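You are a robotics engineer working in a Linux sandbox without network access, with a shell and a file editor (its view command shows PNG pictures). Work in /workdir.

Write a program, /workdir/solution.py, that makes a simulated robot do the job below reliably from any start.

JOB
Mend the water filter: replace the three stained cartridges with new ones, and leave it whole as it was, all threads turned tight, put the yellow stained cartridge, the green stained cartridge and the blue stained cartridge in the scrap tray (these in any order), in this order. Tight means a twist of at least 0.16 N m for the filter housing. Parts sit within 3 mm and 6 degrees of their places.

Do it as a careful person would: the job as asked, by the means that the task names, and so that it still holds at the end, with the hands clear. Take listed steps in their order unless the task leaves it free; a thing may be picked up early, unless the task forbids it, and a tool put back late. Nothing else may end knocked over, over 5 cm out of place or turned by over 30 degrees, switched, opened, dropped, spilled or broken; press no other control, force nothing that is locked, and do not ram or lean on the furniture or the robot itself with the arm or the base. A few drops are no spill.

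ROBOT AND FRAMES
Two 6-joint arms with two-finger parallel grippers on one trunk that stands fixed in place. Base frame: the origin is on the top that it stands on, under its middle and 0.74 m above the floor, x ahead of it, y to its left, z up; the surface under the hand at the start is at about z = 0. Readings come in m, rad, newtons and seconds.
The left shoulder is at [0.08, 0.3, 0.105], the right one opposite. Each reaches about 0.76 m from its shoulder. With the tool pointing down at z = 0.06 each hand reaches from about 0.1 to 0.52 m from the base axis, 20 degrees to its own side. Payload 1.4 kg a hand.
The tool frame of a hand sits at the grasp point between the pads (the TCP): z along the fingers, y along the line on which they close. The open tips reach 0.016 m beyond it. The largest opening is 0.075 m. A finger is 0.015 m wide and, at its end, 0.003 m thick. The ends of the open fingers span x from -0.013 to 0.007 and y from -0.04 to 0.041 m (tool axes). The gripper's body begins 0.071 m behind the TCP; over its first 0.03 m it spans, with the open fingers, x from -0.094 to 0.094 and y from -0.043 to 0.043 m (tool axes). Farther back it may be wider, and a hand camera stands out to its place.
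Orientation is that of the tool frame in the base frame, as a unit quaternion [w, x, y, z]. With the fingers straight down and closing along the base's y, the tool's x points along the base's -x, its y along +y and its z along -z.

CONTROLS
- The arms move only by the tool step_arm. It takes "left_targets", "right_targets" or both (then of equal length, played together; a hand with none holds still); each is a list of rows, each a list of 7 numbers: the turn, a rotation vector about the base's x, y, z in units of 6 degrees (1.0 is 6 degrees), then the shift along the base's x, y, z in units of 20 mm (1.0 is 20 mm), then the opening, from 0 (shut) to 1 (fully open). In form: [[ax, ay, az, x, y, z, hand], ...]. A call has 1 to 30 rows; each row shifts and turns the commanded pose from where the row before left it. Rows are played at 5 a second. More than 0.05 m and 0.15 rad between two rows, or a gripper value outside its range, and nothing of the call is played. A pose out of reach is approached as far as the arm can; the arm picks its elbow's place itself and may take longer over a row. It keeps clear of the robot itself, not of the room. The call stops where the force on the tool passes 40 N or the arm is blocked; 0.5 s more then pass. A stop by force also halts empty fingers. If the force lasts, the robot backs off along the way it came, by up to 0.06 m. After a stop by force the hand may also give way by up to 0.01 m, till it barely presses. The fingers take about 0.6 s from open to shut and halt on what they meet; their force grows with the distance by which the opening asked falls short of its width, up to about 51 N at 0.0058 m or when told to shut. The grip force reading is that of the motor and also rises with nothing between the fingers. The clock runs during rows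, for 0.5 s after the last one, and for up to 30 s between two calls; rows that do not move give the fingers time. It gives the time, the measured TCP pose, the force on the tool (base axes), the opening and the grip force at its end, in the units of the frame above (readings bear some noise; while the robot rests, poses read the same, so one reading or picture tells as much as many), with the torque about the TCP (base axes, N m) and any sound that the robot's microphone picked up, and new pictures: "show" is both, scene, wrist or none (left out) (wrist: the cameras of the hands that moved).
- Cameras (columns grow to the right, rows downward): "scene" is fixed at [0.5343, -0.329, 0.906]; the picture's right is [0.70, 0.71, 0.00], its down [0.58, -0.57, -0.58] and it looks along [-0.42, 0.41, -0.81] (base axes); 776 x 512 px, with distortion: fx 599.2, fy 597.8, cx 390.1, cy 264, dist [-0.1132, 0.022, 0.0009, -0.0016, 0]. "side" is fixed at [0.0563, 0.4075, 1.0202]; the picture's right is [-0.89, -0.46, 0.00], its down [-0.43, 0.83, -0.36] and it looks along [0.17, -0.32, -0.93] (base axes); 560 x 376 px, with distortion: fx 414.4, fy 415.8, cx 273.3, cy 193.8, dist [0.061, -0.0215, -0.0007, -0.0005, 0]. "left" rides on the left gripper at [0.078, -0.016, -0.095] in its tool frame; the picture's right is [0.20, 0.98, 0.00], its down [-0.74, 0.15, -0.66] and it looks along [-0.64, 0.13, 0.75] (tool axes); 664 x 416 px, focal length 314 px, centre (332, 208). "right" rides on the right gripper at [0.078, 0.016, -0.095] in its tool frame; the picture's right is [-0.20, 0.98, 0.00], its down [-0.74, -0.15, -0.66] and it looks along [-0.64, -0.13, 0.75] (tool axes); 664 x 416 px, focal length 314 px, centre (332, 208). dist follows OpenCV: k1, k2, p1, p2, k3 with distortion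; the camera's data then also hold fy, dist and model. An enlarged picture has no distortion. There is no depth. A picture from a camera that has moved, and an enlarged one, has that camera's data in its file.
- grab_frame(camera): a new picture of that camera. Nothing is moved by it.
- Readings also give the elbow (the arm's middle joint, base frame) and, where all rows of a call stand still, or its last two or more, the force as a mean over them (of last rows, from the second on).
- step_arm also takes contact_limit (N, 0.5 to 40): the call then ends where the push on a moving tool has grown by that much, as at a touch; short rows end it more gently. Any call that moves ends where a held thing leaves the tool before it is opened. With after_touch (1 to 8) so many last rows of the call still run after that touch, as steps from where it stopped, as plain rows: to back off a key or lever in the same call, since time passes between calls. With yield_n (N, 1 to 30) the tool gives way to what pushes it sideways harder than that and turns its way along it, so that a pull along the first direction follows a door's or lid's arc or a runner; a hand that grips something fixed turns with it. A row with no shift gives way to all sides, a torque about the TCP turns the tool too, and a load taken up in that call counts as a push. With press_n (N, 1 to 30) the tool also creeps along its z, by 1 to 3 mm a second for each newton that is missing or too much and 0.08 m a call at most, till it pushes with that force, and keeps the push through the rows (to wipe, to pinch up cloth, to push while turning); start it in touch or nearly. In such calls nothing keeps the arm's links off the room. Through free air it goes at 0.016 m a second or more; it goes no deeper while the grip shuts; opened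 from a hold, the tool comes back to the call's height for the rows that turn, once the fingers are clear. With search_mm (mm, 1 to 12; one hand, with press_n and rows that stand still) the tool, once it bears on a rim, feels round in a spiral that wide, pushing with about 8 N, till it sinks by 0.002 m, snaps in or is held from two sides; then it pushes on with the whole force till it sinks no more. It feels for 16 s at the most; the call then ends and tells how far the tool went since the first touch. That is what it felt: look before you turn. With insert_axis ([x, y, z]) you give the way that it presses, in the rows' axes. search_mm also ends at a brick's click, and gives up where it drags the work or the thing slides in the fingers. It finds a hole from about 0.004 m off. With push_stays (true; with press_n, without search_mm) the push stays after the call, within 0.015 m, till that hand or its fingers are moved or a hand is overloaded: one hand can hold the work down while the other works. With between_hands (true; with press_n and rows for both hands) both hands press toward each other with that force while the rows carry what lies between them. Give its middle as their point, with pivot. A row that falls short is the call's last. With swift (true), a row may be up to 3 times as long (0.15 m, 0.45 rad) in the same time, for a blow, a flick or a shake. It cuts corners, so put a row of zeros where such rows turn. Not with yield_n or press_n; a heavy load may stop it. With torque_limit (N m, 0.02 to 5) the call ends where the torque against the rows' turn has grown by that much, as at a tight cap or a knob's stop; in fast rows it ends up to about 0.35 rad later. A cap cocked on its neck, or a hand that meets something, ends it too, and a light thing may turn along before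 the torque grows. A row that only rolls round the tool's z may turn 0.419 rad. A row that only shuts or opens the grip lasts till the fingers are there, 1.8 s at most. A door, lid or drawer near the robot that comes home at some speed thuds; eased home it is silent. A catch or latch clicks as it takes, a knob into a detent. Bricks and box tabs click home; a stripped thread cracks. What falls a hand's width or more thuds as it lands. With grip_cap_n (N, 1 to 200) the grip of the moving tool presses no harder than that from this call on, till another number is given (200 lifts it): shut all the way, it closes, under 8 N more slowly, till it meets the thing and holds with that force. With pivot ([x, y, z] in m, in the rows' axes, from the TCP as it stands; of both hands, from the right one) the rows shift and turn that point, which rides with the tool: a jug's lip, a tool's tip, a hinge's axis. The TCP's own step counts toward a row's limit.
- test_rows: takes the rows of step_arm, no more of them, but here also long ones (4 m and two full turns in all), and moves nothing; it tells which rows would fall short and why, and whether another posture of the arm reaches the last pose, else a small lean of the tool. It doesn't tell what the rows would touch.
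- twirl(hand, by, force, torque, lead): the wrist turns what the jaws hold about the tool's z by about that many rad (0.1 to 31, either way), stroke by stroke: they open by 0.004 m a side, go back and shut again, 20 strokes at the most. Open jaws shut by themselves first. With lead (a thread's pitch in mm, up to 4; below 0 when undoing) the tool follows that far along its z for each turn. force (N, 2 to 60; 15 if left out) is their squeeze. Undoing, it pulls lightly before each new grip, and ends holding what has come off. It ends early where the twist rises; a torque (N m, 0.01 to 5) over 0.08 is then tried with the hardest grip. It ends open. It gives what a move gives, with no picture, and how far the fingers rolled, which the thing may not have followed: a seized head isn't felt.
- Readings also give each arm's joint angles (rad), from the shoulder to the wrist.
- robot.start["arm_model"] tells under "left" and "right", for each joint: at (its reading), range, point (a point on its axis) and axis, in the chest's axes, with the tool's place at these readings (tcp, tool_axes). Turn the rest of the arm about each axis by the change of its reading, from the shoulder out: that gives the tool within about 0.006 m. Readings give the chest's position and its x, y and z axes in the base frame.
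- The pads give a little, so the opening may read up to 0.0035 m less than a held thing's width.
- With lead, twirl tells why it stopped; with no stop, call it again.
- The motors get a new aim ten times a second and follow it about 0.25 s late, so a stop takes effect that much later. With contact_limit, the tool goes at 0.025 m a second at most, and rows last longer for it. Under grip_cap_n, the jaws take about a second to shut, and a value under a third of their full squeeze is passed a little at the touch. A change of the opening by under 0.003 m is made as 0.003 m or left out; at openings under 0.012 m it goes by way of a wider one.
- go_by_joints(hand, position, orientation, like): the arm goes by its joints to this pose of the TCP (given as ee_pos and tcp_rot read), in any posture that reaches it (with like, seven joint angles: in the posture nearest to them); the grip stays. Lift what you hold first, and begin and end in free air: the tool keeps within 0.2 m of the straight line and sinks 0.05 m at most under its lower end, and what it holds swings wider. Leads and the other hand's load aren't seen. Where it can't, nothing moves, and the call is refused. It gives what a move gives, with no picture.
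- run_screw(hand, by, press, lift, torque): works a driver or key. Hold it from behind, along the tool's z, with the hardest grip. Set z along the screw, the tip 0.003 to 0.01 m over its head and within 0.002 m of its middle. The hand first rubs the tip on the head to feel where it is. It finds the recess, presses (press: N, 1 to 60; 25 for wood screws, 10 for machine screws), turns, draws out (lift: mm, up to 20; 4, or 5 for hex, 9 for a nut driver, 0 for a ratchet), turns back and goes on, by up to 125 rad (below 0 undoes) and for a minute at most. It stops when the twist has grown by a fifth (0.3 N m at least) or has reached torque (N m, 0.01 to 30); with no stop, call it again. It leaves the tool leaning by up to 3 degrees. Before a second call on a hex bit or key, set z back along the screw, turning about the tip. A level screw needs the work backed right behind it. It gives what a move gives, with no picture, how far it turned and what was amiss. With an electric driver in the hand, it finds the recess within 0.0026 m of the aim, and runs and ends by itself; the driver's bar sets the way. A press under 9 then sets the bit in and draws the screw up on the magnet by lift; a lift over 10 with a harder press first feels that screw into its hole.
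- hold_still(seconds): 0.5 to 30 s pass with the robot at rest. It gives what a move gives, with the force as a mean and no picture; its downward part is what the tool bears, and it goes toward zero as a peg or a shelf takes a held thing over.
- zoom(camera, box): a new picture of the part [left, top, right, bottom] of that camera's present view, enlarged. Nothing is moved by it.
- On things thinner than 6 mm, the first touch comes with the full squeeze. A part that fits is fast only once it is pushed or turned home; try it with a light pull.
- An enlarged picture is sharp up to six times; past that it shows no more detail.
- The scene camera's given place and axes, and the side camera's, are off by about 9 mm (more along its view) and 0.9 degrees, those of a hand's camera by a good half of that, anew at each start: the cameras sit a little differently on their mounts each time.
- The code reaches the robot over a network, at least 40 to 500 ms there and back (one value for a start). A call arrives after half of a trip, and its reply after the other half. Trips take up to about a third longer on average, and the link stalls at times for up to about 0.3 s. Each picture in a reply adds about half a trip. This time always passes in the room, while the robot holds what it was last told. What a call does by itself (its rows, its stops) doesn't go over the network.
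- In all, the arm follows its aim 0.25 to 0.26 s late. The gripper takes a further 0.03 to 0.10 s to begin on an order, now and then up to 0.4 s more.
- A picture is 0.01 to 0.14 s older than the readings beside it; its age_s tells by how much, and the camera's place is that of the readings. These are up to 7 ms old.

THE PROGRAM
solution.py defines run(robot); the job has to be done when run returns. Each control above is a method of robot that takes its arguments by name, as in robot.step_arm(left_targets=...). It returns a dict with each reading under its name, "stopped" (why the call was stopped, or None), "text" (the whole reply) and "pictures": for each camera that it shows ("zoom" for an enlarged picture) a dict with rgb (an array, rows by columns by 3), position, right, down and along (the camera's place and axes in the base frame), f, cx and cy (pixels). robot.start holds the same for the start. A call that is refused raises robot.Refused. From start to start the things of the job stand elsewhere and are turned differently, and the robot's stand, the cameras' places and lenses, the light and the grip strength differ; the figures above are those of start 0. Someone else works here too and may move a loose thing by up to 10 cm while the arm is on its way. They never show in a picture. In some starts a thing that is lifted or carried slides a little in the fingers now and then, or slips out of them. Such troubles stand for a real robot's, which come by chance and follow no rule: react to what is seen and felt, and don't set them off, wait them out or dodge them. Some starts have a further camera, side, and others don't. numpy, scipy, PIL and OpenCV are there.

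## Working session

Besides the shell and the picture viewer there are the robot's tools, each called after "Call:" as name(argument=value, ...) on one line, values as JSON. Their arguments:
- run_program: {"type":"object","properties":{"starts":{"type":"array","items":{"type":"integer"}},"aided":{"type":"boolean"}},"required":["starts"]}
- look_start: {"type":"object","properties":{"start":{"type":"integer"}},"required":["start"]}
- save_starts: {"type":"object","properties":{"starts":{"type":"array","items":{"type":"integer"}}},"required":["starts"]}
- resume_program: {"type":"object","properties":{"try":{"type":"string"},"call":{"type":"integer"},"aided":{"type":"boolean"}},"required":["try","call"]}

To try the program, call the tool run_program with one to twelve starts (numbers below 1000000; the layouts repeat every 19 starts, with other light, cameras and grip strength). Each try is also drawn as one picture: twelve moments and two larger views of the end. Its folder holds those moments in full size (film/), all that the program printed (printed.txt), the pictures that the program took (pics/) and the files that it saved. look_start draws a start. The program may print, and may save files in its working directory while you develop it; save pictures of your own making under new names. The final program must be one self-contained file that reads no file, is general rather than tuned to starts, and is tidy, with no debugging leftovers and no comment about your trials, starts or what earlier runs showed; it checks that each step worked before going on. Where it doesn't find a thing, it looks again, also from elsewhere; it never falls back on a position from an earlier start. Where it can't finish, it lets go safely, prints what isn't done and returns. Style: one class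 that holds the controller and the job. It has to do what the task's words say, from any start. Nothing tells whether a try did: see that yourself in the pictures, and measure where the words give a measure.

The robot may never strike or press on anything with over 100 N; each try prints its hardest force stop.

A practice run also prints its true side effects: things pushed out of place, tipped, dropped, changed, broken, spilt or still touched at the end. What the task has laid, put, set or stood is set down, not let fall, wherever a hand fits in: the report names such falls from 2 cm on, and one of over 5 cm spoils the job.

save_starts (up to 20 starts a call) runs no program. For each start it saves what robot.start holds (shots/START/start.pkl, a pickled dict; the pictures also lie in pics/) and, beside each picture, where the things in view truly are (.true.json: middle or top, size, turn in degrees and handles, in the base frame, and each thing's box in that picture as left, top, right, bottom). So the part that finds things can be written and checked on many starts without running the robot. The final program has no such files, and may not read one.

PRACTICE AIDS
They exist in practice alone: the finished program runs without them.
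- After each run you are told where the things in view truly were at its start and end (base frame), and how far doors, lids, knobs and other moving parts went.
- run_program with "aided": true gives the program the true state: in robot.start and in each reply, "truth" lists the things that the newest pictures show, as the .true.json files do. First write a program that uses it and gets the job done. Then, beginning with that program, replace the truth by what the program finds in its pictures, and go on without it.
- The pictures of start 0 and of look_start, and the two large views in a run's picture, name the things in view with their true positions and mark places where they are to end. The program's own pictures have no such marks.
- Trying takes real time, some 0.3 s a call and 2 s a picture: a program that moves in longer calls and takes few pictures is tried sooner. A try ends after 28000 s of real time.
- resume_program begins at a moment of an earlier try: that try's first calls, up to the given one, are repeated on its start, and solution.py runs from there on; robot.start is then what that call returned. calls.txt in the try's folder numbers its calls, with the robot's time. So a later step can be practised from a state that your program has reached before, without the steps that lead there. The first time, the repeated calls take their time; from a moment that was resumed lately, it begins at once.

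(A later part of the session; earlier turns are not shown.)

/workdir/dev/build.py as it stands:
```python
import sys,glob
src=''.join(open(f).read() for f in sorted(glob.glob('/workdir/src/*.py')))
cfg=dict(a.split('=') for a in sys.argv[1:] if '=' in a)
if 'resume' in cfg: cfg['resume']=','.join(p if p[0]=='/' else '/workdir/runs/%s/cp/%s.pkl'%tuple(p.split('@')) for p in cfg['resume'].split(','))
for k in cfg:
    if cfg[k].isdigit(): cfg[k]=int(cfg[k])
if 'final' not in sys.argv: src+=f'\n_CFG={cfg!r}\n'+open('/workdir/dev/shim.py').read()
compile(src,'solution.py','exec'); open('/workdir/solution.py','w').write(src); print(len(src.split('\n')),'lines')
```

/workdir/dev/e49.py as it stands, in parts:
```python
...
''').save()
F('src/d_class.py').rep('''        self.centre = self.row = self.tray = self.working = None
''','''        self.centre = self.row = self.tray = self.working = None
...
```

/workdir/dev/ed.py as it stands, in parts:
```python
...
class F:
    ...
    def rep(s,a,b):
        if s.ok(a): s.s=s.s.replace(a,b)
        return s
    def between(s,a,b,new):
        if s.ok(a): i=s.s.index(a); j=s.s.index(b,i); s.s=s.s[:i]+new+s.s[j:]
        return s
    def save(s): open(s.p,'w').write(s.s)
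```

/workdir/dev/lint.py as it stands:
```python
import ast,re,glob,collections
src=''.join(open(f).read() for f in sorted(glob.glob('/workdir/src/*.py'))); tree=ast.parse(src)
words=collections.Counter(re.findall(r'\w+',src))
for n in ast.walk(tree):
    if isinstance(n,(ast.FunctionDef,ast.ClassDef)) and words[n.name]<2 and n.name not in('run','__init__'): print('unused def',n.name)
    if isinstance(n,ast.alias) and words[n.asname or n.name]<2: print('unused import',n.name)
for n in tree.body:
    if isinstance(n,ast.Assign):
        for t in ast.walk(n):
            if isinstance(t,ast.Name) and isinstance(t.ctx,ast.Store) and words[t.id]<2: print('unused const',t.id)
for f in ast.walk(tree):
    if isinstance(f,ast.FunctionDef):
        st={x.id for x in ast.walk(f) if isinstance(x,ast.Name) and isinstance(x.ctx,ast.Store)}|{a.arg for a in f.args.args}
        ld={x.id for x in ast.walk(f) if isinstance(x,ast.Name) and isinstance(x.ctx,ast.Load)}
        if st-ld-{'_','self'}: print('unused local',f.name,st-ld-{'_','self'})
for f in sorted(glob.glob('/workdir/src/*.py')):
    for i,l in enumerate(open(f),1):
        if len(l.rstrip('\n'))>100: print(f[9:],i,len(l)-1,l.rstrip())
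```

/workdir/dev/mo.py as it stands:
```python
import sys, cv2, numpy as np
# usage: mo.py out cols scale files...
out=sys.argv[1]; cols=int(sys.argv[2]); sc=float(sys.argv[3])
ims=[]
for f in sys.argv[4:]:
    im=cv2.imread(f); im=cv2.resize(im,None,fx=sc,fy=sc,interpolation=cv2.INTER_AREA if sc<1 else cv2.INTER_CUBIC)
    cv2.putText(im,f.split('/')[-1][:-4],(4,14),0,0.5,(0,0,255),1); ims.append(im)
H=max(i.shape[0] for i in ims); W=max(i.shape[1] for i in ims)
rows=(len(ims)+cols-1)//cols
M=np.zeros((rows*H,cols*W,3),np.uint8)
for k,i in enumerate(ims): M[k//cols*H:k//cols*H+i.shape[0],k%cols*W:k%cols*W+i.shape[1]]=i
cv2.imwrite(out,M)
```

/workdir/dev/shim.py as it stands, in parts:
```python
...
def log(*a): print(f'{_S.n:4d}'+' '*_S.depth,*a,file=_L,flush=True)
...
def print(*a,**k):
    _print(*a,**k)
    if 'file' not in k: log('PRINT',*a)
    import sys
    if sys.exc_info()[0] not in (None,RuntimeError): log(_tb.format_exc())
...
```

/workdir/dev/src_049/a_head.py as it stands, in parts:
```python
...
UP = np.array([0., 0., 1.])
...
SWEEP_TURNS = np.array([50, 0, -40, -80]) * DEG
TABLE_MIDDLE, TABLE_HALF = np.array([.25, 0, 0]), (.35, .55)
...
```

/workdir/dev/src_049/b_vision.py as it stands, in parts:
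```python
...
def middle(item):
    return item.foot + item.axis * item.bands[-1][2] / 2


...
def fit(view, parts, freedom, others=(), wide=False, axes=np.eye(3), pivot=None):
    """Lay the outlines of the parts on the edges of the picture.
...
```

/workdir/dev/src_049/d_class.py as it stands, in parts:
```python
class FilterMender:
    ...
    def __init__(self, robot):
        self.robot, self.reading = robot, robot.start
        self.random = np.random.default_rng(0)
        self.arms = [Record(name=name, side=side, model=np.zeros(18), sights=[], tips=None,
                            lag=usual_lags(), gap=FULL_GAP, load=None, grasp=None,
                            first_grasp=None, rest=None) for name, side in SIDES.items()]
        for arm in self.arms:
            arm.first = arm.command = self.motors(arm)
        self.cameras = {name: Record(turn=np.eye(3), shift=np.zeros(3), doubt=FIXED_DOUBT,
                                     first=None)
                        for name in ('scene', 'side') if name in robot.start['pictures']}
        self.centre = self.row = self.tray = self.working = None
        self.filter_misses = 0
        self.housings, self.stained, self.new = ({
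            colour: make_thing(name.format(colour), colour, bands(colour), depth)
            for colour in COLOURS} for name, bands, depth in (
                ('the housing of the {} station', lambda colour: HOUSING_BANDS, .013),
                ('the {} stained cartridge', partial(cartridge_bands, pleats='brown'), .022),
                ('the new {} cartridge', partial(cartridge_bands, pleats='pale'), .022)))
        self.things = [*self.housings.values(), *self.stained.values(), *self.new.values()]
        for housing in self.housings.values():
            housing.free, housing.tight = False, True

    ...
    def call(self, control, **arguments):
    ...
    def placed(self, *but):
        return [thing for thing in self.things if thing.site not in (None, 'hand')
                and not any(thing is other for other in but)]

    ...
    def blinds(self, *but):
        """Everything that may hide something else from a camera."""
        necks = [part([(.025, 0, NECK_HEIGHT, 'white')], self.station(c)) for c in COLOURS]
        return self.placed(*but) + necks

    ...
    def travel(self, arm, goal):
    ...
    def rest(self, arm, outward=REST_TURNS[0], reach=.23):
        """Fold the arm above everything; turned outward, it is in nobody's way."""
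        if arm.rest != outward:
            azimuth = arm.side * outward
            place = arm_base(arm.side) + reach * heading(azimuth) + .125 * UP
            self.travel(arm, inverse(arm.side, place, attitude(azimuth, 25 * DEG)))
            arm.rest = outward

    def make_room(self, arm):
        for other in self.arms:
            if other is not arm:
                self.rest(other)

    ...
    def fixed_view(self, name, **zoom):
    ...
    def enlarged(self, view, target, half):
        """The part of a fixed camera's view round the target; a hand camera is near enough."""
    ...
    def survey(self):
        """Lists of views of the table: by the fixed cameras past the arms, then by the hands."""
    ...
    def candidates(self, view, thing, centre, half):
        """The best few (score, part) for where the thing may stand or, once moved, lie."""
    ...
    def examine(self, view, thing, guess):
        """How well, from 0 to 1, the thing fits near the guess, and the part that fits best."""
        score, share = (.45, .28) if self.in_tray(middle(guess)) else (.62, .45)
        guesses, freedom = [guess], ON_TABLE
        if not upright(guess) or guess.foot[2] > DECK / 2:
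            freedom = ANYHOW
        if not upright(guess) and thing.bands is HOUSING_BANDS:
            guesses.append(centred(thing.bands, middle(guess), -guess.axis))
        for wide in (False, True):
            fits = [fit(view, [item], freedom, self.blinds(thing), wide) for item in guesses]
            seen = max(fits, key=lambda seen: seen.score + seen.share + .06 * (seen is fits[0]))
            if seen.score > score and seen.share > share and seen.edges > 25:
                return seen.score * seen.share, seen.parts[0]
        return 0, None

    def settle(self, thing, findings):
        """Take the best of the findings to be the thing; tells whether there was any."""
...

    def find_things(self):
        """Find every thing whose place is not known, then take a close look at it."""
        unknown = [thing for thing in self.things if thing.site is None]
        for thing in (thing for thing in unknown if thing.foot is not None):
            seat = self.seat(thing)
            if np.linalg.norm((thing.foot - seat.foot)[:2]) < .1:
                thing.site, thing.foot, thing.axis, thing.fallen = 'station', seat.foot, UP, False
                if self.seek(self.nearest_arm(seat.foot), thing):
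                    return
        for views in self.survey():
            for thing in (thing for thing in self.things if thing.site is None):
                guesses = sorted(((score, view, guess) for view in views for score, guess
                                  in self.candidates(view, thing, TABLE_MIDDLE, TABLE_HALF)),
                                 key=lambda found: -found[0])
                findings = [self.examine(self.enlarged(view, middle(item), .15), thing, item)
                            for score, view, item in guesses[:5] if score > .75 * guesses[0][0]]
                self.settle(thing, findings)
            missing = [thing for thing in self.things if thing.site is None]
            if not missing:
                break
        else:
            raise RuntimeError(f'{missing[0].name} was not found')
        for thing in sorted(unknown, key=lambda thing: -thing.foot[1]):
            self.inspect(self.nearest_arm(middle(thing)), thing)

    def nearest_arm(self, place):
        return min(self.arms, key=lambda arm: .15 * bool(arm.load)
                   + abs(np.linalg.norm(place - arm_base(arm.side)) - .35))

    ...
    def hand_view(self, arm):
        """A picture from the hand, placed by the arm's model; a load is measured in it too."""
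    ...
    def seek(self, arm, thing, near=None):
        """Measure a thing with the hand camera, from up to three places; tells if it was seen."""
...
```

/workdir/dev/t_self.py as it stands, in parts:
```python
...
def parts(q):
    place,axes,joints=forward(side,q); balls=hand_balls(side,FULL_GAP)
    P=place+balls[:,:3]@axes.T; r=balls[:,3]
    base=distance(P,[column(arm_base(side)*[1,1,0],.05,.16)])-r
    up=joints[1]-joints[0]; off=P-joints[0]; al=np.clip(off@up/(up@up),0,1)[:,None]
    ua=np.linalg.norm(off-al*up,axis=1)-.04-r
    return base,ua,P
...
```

View /tmp/m.png

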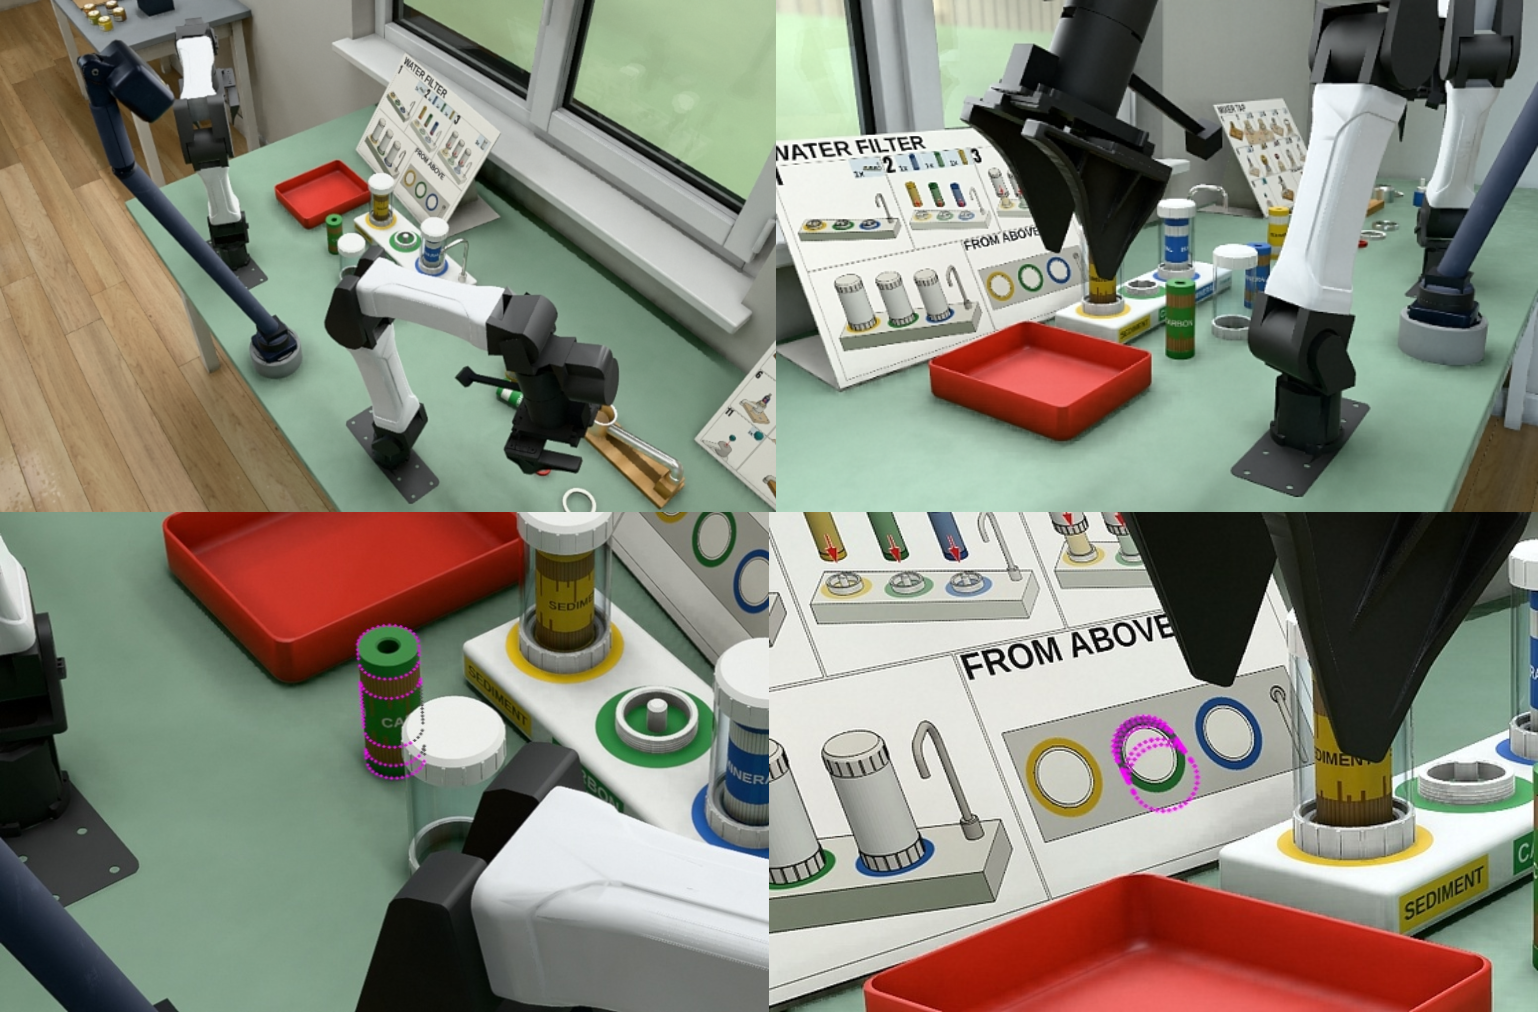

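```bash
cd /workdir; cat > dev/e50.py <<'E'
from ed import *
F('src/d_class.py').between('''    def find_things(self):''','''    def nearest_arm''','''    def find_things(self):
        """Find every thing whose place is not known; a close look has to confirm each."""
        unsure = [thing for thing in self.things if thing.site is None]
        for thing in (thing for thing in unsure if thing.foot is not None):
            seat = self.seat(thing)
            if np.linalg.norm((thing.foot - seat.foot)[:2]) < .1:
                thing.site, thing.foot, thing.axis, thing.fallen = 'station', seat.foot, UP, False
                if self.seek(self.nearest_arm(seat.foot), thing):
                    return
        for views in self.survey():
            for thing in (thing for thing in unsure if thing.site is None):
                guesses = sorted(((score, view, guess) for view in views for score, guess
                                  in self.candidates(view, thing, TABLE_MIDDLE, TABLE_HALF)),
                                 key=lambda found: -found[0])
                findings = [self.examine(self.enlarged(view, middle(item), .15), thing, item)
                            for score, view, item in guesses[:5] if score > .75 * guesses[0][0]]
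                self.settle(thing, findings)
            if all(thing.site for thing in unsure):
                unsure = [thing for thing in sorted(unsure, key=lambda thing: -thing.foot[1])
                          if not self.seek(self.nearest_arm(middle(thing)), thing)]
            if not unsure:
                return
        missing = next(thing for thing in unsure if thing.site is None)
        raise RuntimeError(f'{missing.name} was not found')

''').rep('''        for arm in self.arms:
            self.make_room(arm)
            for outward in SWEEP_TURNS + self.random.uniform(-.2, .2):
                self.rest(arm, outward, .19)
                yield [self.hand_view(arm)]
''','''        for arm, outward in product(self.arms, SWEEP_TURNS + self.random.uniform(-.2, .2)):
            self.make_room(arm)
            self.rest(arm, outward, .19)
            yield [self.hand_view(arm)]
''').rep('''        for wide in (False, True):
            fits = [fit(view, [item], freedom, self.blinds(thing), wide) for item in guesses]
            seen = max(fits, key=lambda seen: seen.score + seen.share + .06 * (seen is fits[0]))
            if seen.score > score and seen.share > share and seen.edges > 25:
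''','''        twins = [middle(other) for other in self.placed(thing) if other.length == thing.length]
        for wide in (False, True):
            fits = [fit(view, [item], freedom, self.blinds(thing), wide) for item in guesses]
            seen = max(fits, key=lambda seen: seen.score + seen.share + .06 * (seen is fits[0]))
            taken = any(np.linalg.norm(middle(seen.parts[0]) - twin) < .025 for twin in twins)
            if seen.score > score and seen.share > share and seen.edges > 25 and not taken:
''').save()
E
cd dev; python e50.py; cd ..; python dev/lint.py; for r in 140 166; do n=$(grep -n "PRINT Setback" runs/048_start$r/log.txt | cut -d: -f1); sed -n "$((n-22)),$((n+5))p" runs/048_start$r/log.txt | grep -vE "^(left|right|chest)|fit n" | cut -c1-420 | tail -12; echo; done
```

```text
  27  travel l [148.6 493.7 226.2] az 71 tilt 22 e=[ 1.2  0.8 -0.4] clr 76
  30  travel r [234.9  92.7 213.3] az 24 tilt 35 e=[-0.1  1.   3.6] clr 81
  32  travel r [265.  122.6 191.3] az 60 tilt 26 e=[-0.6  0.9  2.3] clr 55
  33  model [ 0.7  0.6  0.6  3.9  2.8 -2. ] [10.3 -1.3  3.  -2.2 -1.4  0.4] [0.1 0.1 0.1] [0.2 0.3 0.1] [-89.1 -30.5  96.6 -63.4]
  34   travel r [361.6  63.7 213.3] az 96 tilt 32 e=[19.1 19.5  5.9] clr 47
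  34   FAR F=[-4.7 -3.1 -4.8] M=[ 34. -36.  -9.] gap=75.1 gf=0 q [ 0.8   0.69  0.51  1.32  1.11 -0.73] cmd [ 0.79  0.7   0.5   1.45  1.09 -0.75] route [[1.13, 0.61, 0.73, 1.31, 1.61, 0.08], [0.8, 0.67, 0.52, 1.43, 1.11, -0.74]] ht_joint angles: [0.798, 0.686, 0.0, 0.508, 1.323, 1.108, -0.728]
head pan, tilt: [0.284, 1.011]
  34 PRINT Setback: the right arm met something on its way.
  34 > free_hands
  35 ---- t=77 real=69 cpu=8
  35 > calibrate right
  36  travel r [264.4 173.2 172.5] az 26 tilt 35 e=[-0.6 -1.8 -0.8] clr 48

  63    = the new green cartridge table seated False foot [122.   93.2   2.1] tilt 0.0 hd -99 TRUE [109.  70.  48.] tilt 0 yaw 139.0 d=[13.  23.1  1.6]
  63   = the new green cartridge table seated False foot [122.   93.2   2.1] tilt 0.0 hd -99 TRUE [109.  70.  48.] tilt 0 yaw 139.0 d=[13.  23.1  1.6]
  63  > seek left the new yellow cartridge None
  65   travel r [ 161.4 -479.   226.7] az -66 tilt 24 e=[-1.2 -0.1  2.2] clr -15
  65    travel l [-111.5   -2.7  148.1] az -60 tilt 23 e=[279.8 535.2  86.8] clr 30
  65    FAR F=[ 1.   1.1 -1.1] M=[6. 4. 8.] gap=75.1 gf=0 q [-1.14 -0.3   1.65  1.35  1.56 -0.01] cmd [-1.14 -0.31  1.64  1.37  1.55 -0.02] route [[1.41, 0.39, 1.28, 1.39, 1.54, -0.17], [0.71, -0.2, 1.27, 1.33, 1.74, -0.2], [-0.73, -0.27, 1.51, 1.39, 1.6, -0.06], [-1.13, -0.3, 1.67, 1.34, 1.57, -0.0]] 
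  65 PRINT Setback: the left arm finds no clear way.
  65 > free_hands
  65 ---- t=150 real=145 cpu=15
  65 > unscrew the housing of the blue station
  65  > seek right the housing of the blue station .
  67   travel r [155.1 -89.5 215.5] az 59 tilt 18 e=[ 0.7 -1.4 -2.1] clr 30
```

```bash
cd /workdir; ls runs/048_start140/cp | sort -n | head -5 | tr '\n' ' '; cat > dev/h9.py <<'E'
arm=m.arms[1]
m.make_room(arm)
for q in ([1.13, 0.61, 0.73, 1.31, 1.61, 0.08],[0.8, 0.67, 0.52, 1.43, 1.11, -0.74]):
    try: m.travel(arm,np.array(q))
    except RuntimeError as e: print(e)
    log(m.reading['text'])
m.fixed_view('scene'); m.call('grab_frame',camera='side'); m.hand_view(arm)
E
python dev/build.py resume=048_start140@26 hook=/workdir/dev/h9.py
```

```text
4.pkl 12.pkl 26.pkl 35.pkl 45.pkl 2079 lines
```

Call:
resume_program(try="048_start140", call=26, aided=true)

```text
start 140: the program ran to its end; ended at 72 s after 8 calls; force stops 0; side effects: none; picture: runs/049_start140/film.png
truly, at the start (base frame, m): filter cartridge middle [0.286, 0.055, 0.048], turned 136.0 degrees; filter cartridge middle [0.351, -0.257, 0.048], turned -168.0 degrees; filter cartridge middle [0.109, -0.155, 0.048], turned -135.0 degrees; filter housing middle [0.395, 0.287, 0.093], turned -90.0 degrees; filter housing middle [0.395, 0.192, 0.093], turned -90.0 degrees; filter housing middle [0.395, 0.097, 0.093], turned -90.0 degrees; stained cartridge middle [0.395, 0.287, 0.082], turned -90.0 degrees; stained cartridge middle [0.395, 0.192, 0.082], turned -90.0 degrees; stained cartridge middle [0.395, 0.097, 0.082], turned -90.0 degrees; filter scrap top [0.345, 0.465, 0.004], turned -90.0 degrees; filter base middle [0.395, 0.165, 0.085], turned -90.0 degrees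; swivel spout middle [0.395, -0.463, 0.052], turned 0.0 degrees; scrap tray middle [0.345, 0.465, 0.02], turned -90.0 degrees; limiter ring middle [0.255, -0.385, 0.005], turned -90.0 degrees; spout rest middle [0.395, -0.463, 0.023], turned 0.0 degrees; leaflet middle [0.601, 0.487, 0.133], turned -83.0 degrees
truly, at the end (base frame, m): filter cartridge middle [0.286, 0.055, 0.048], turned 136.0 degrees; filter cartridge middle [0.351, -0.257, 0.048], turned -168.0 degrees; filter cartridge middle [0.109, -0.155, 0.048], turned -135.0 degrees; filter housing middle [0.395, 0.287, 0.093], turned -90.0 degrees; filter housing middle [0.395, 0.192, 0.093], turned -90.0 degrees; filter housing middle [0.395, 0.097, 0.093], turned -90.0 degrees; stained cartridge middle [0.395, 0.287, 0.082], turned -90.0 degrees; stained cartridge middle [0.395, 0.192, 0.082], turned -90.0 degrees; stained cartridge middle [0.395, 0.097, 0.082], turned -90.0 degrees; filter scrap top [0.345, 0.465, 0.004], turned -90.0 degrees; filter base middle [0.395, 0.165, 0.085], turned -90.0 degrees; scrap tray middle [0.345, 0.465, 0.02], turned -90.0 degrees
the right arm met something on its way
```

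```bash
cd /workdir; r=$(ls -d runs/049_*); grep -E "right_(joint|contact|moment)|travel|PRINT" $r/log.txt | cut -c1-150; python dev/mo.py /tmp/m.png 2 1 $(ls $r/pics/*.png | grep -v /000_ | tail -3)
```

```text
  27 travel l [148.6 493.7 226.2] az 71 tilt 22 e=[ 1.3  0.8 -0.4] clr 76
  30 travel r [263.4 124.  193.5] az 60 tilt 27 e=[-1.6  2.7  3.9] clr 58
right_contact_force: [-1.8, -5.9, -3.1]
right_moment: [-0.04, 0.1, -0.03]
right_joint angles: [1.134, 0.609, 0.0, 0.721, 1.302, 1.607, 0.089]
  31  travel r [359.8  76.7 228. ] az 92 tilt 38 e=[20.  18.2 16.5] clr 64
  31 PRINT the right arm met something on its way
right_contact_force: [-7.1, -4.6, -7.0]
right_moment: [0.4, -0.41, -0.06]
right_joint angles: [0.796, 0.67, 0.0, 0.506, 1.311, 1.112, -0.74]
```

View /tmp/m.png

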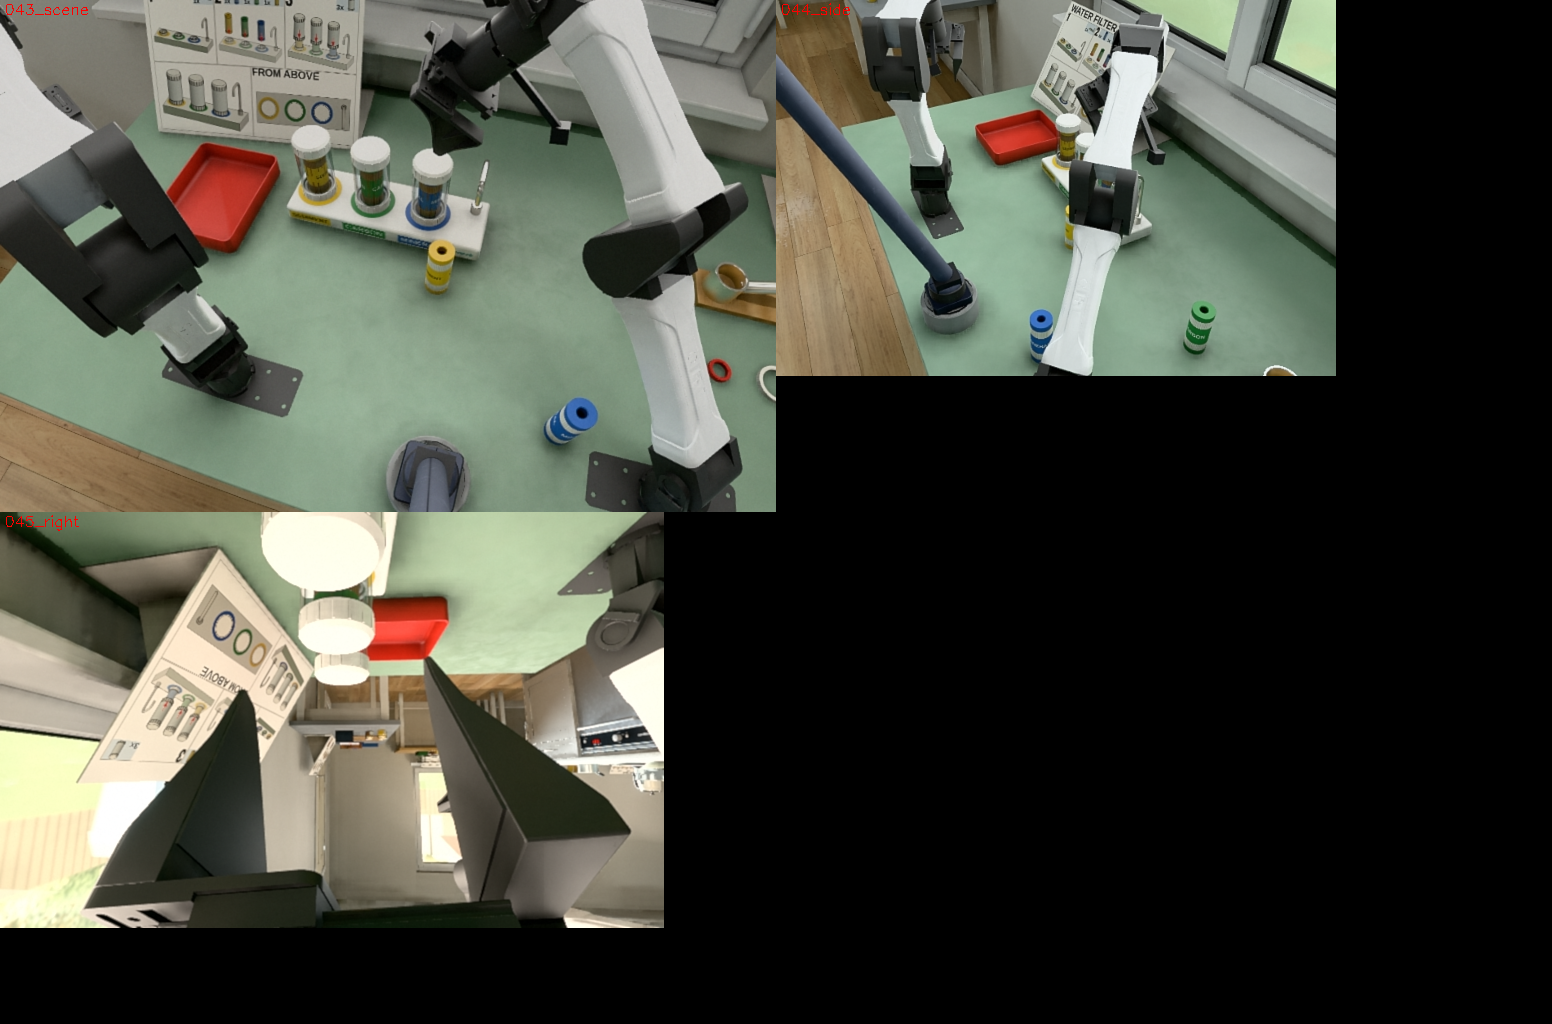

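```bash
cd /workdir && wc -l src/*.py && python dev/build.py resume=048_start129@406 && python dev/lint.py
```

```text
  212 src/a_head.py
  504 src/b_vision.py
   86 src/c_room.py
 1153 src/d_class.py
 1955 total
2079 lines
```

Call:
resume_program(try="048_start129", call=406, aided=true)

```text
start 129: the program ran to its end; ended at 1249 s after 337 calls; force stops 3, the hardest at 40 N; side effects: filter green is still touched; picture: runs/050_start129/film.png
truly, at the start (base frame, m): filter cartridge middle [0.357, -0.311, 0.048], turned 134.0 degrees; filter cartridge middle [0.281, -0.319, 0.048], turned 117.0 degrees; filter cartridge middle [0.182, -0.075, 0.048], turned -156.0 degrees; filter housing middle [0.395, 0.187, 0.093], turned -90.0 degrees; filter housing middle [0.395, 0.092, 0.093], turned -90.0 degrees; filter housing middle [0.395, -0.003, 0.093], turned -90.0 degrees; stained cartridge middle [0.395, 0.187, 0.082], turned -90.0 degrees; stained cartridge middle [0.395, 0.092, 0.082], turned -90.0 degrees; stained cartridge middle [0.395, -0.003, 0.082], turned -90.0 degrees; filter scrap top [0.345, 0.365, 0.004], turned -90.0 degrees; scrap tray middle [0.345, 0.365, 0.02], turned -90.0 degrees; leaflet middle [0.596, 0.269, 0.133], turned -98.0 degrees; filter base middle [0.395, 0.065, 0.085], turned -90.0 degrees; limiter ring middle [0.255, -0.485, 0.005], turned -90.0 degrees; swivel spout middle [0.395, -0.563, 0.052], turned 0.0 degrees; spout rest middle [0.395, -0.563, 0.023], turned 0.0 degrees
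truly, at the end (base frame, m): filter cartridge middle [0.357, -0.311, 0.048], turned 134.0 degrees; filter cartridge middle [0.165, 0.536, 0.215], turned 162.0 degrees; filter cartridge middle [0.394, -0.003, 0.082], turned -147.0 degrees; filter housing middle [0.395, 0.187, 0.093], turned -90.0 degrees; filter housing middle [0.246, 0.09, 0.059], turned 112.0 degrees; filter housing middle [0.395, -0.003, 0.093], turned 76.0 degrees; stained cartridge middle [0.395, 0.187, 0.082], turned -90.0 degrees; stained cartridge middle [0.268, 0.193, 0.048], turned -73.0 degrees; stained cartridge middle [0.268, -0.031, 0.048], turned -81.0 degrees; filter scrap top [0.345, 0.365, 0.004], turned -90.0 degrees; limiter ring middle [0.255, -0.485, 0.005], turned -90.0 degrees; glide ring middle [0.255, -0.575, 0.004], turned -90.0 degrees; foot ring middle [0.255, -0.675, 0.006], turned -90.0 degrees; swivel spout middle [0.395, -0.563, 0.052], turned 0.0 degrees; scrap tray middle [0.345, 0.365, 0.02], turned -90.0 degrees; spout rest middle [0.395, -0.563, 0.023], turned 0.0 degrees
Setback: the right arm was stopped in row 5 (right hand): the held thing left the tool; the commanded pose is now the measured one.
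Setback: the left arm was stopped in row 1 (left hand): the force on the tool passed its limit at 40 N (the readings are from after the stop); the commanded pose is now the measured one.
Setback: the left arm was stopped in row 7 (left hand): the force on the tool passed its limit at 40 N (the readings are from after the stop); the commanded pose is now the measured one.
Setback: the left arm was stopped in row 5 (left hand): the force on the tool passed its limit at 40 N (the readings are from after the stop); the commanded pose is now the measured one.
Setback: the new green cartridge does not come down.
Setback: the new green cartridge does not come down.
Setback: the new green cartridge does not come down.
Setback: the new green cartridge does not come down.
Setback: the new green cartridge does not come down.
Setback: the new green cartridge does not come down.
Setback: the new green cartridge does not come down.
Setback: the new green cartridge does not come down.
Setback: the new green cartridge does not come down.
Setback: the new green cartridge does not come down.
Setback: the new green cartridge does not come down.
Setback: the left arm met something on its way.
Setback: the new green cartridge does not come down.
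Setback: the new green cartridge does not come down.
Setback: the new green cartridge does not come down.
Setback: the new green cartridge does not come down.
Setback: the new green cartridge does not come down.
Setback: the new green cartridge does not come down.
Setback: the new green cartridge does not come down.
Setback: the new green cartridge does not come down.
Not done: the new green cartridge is not in the filter; the new yellow cartridge is not in the filter; the housing of the green station is not tight; the blue stained cartridge is not in the scrap tray; the green stained cartridge is not in the scrap tray; the yellow stained cartridge is not in the scrap tray.
```

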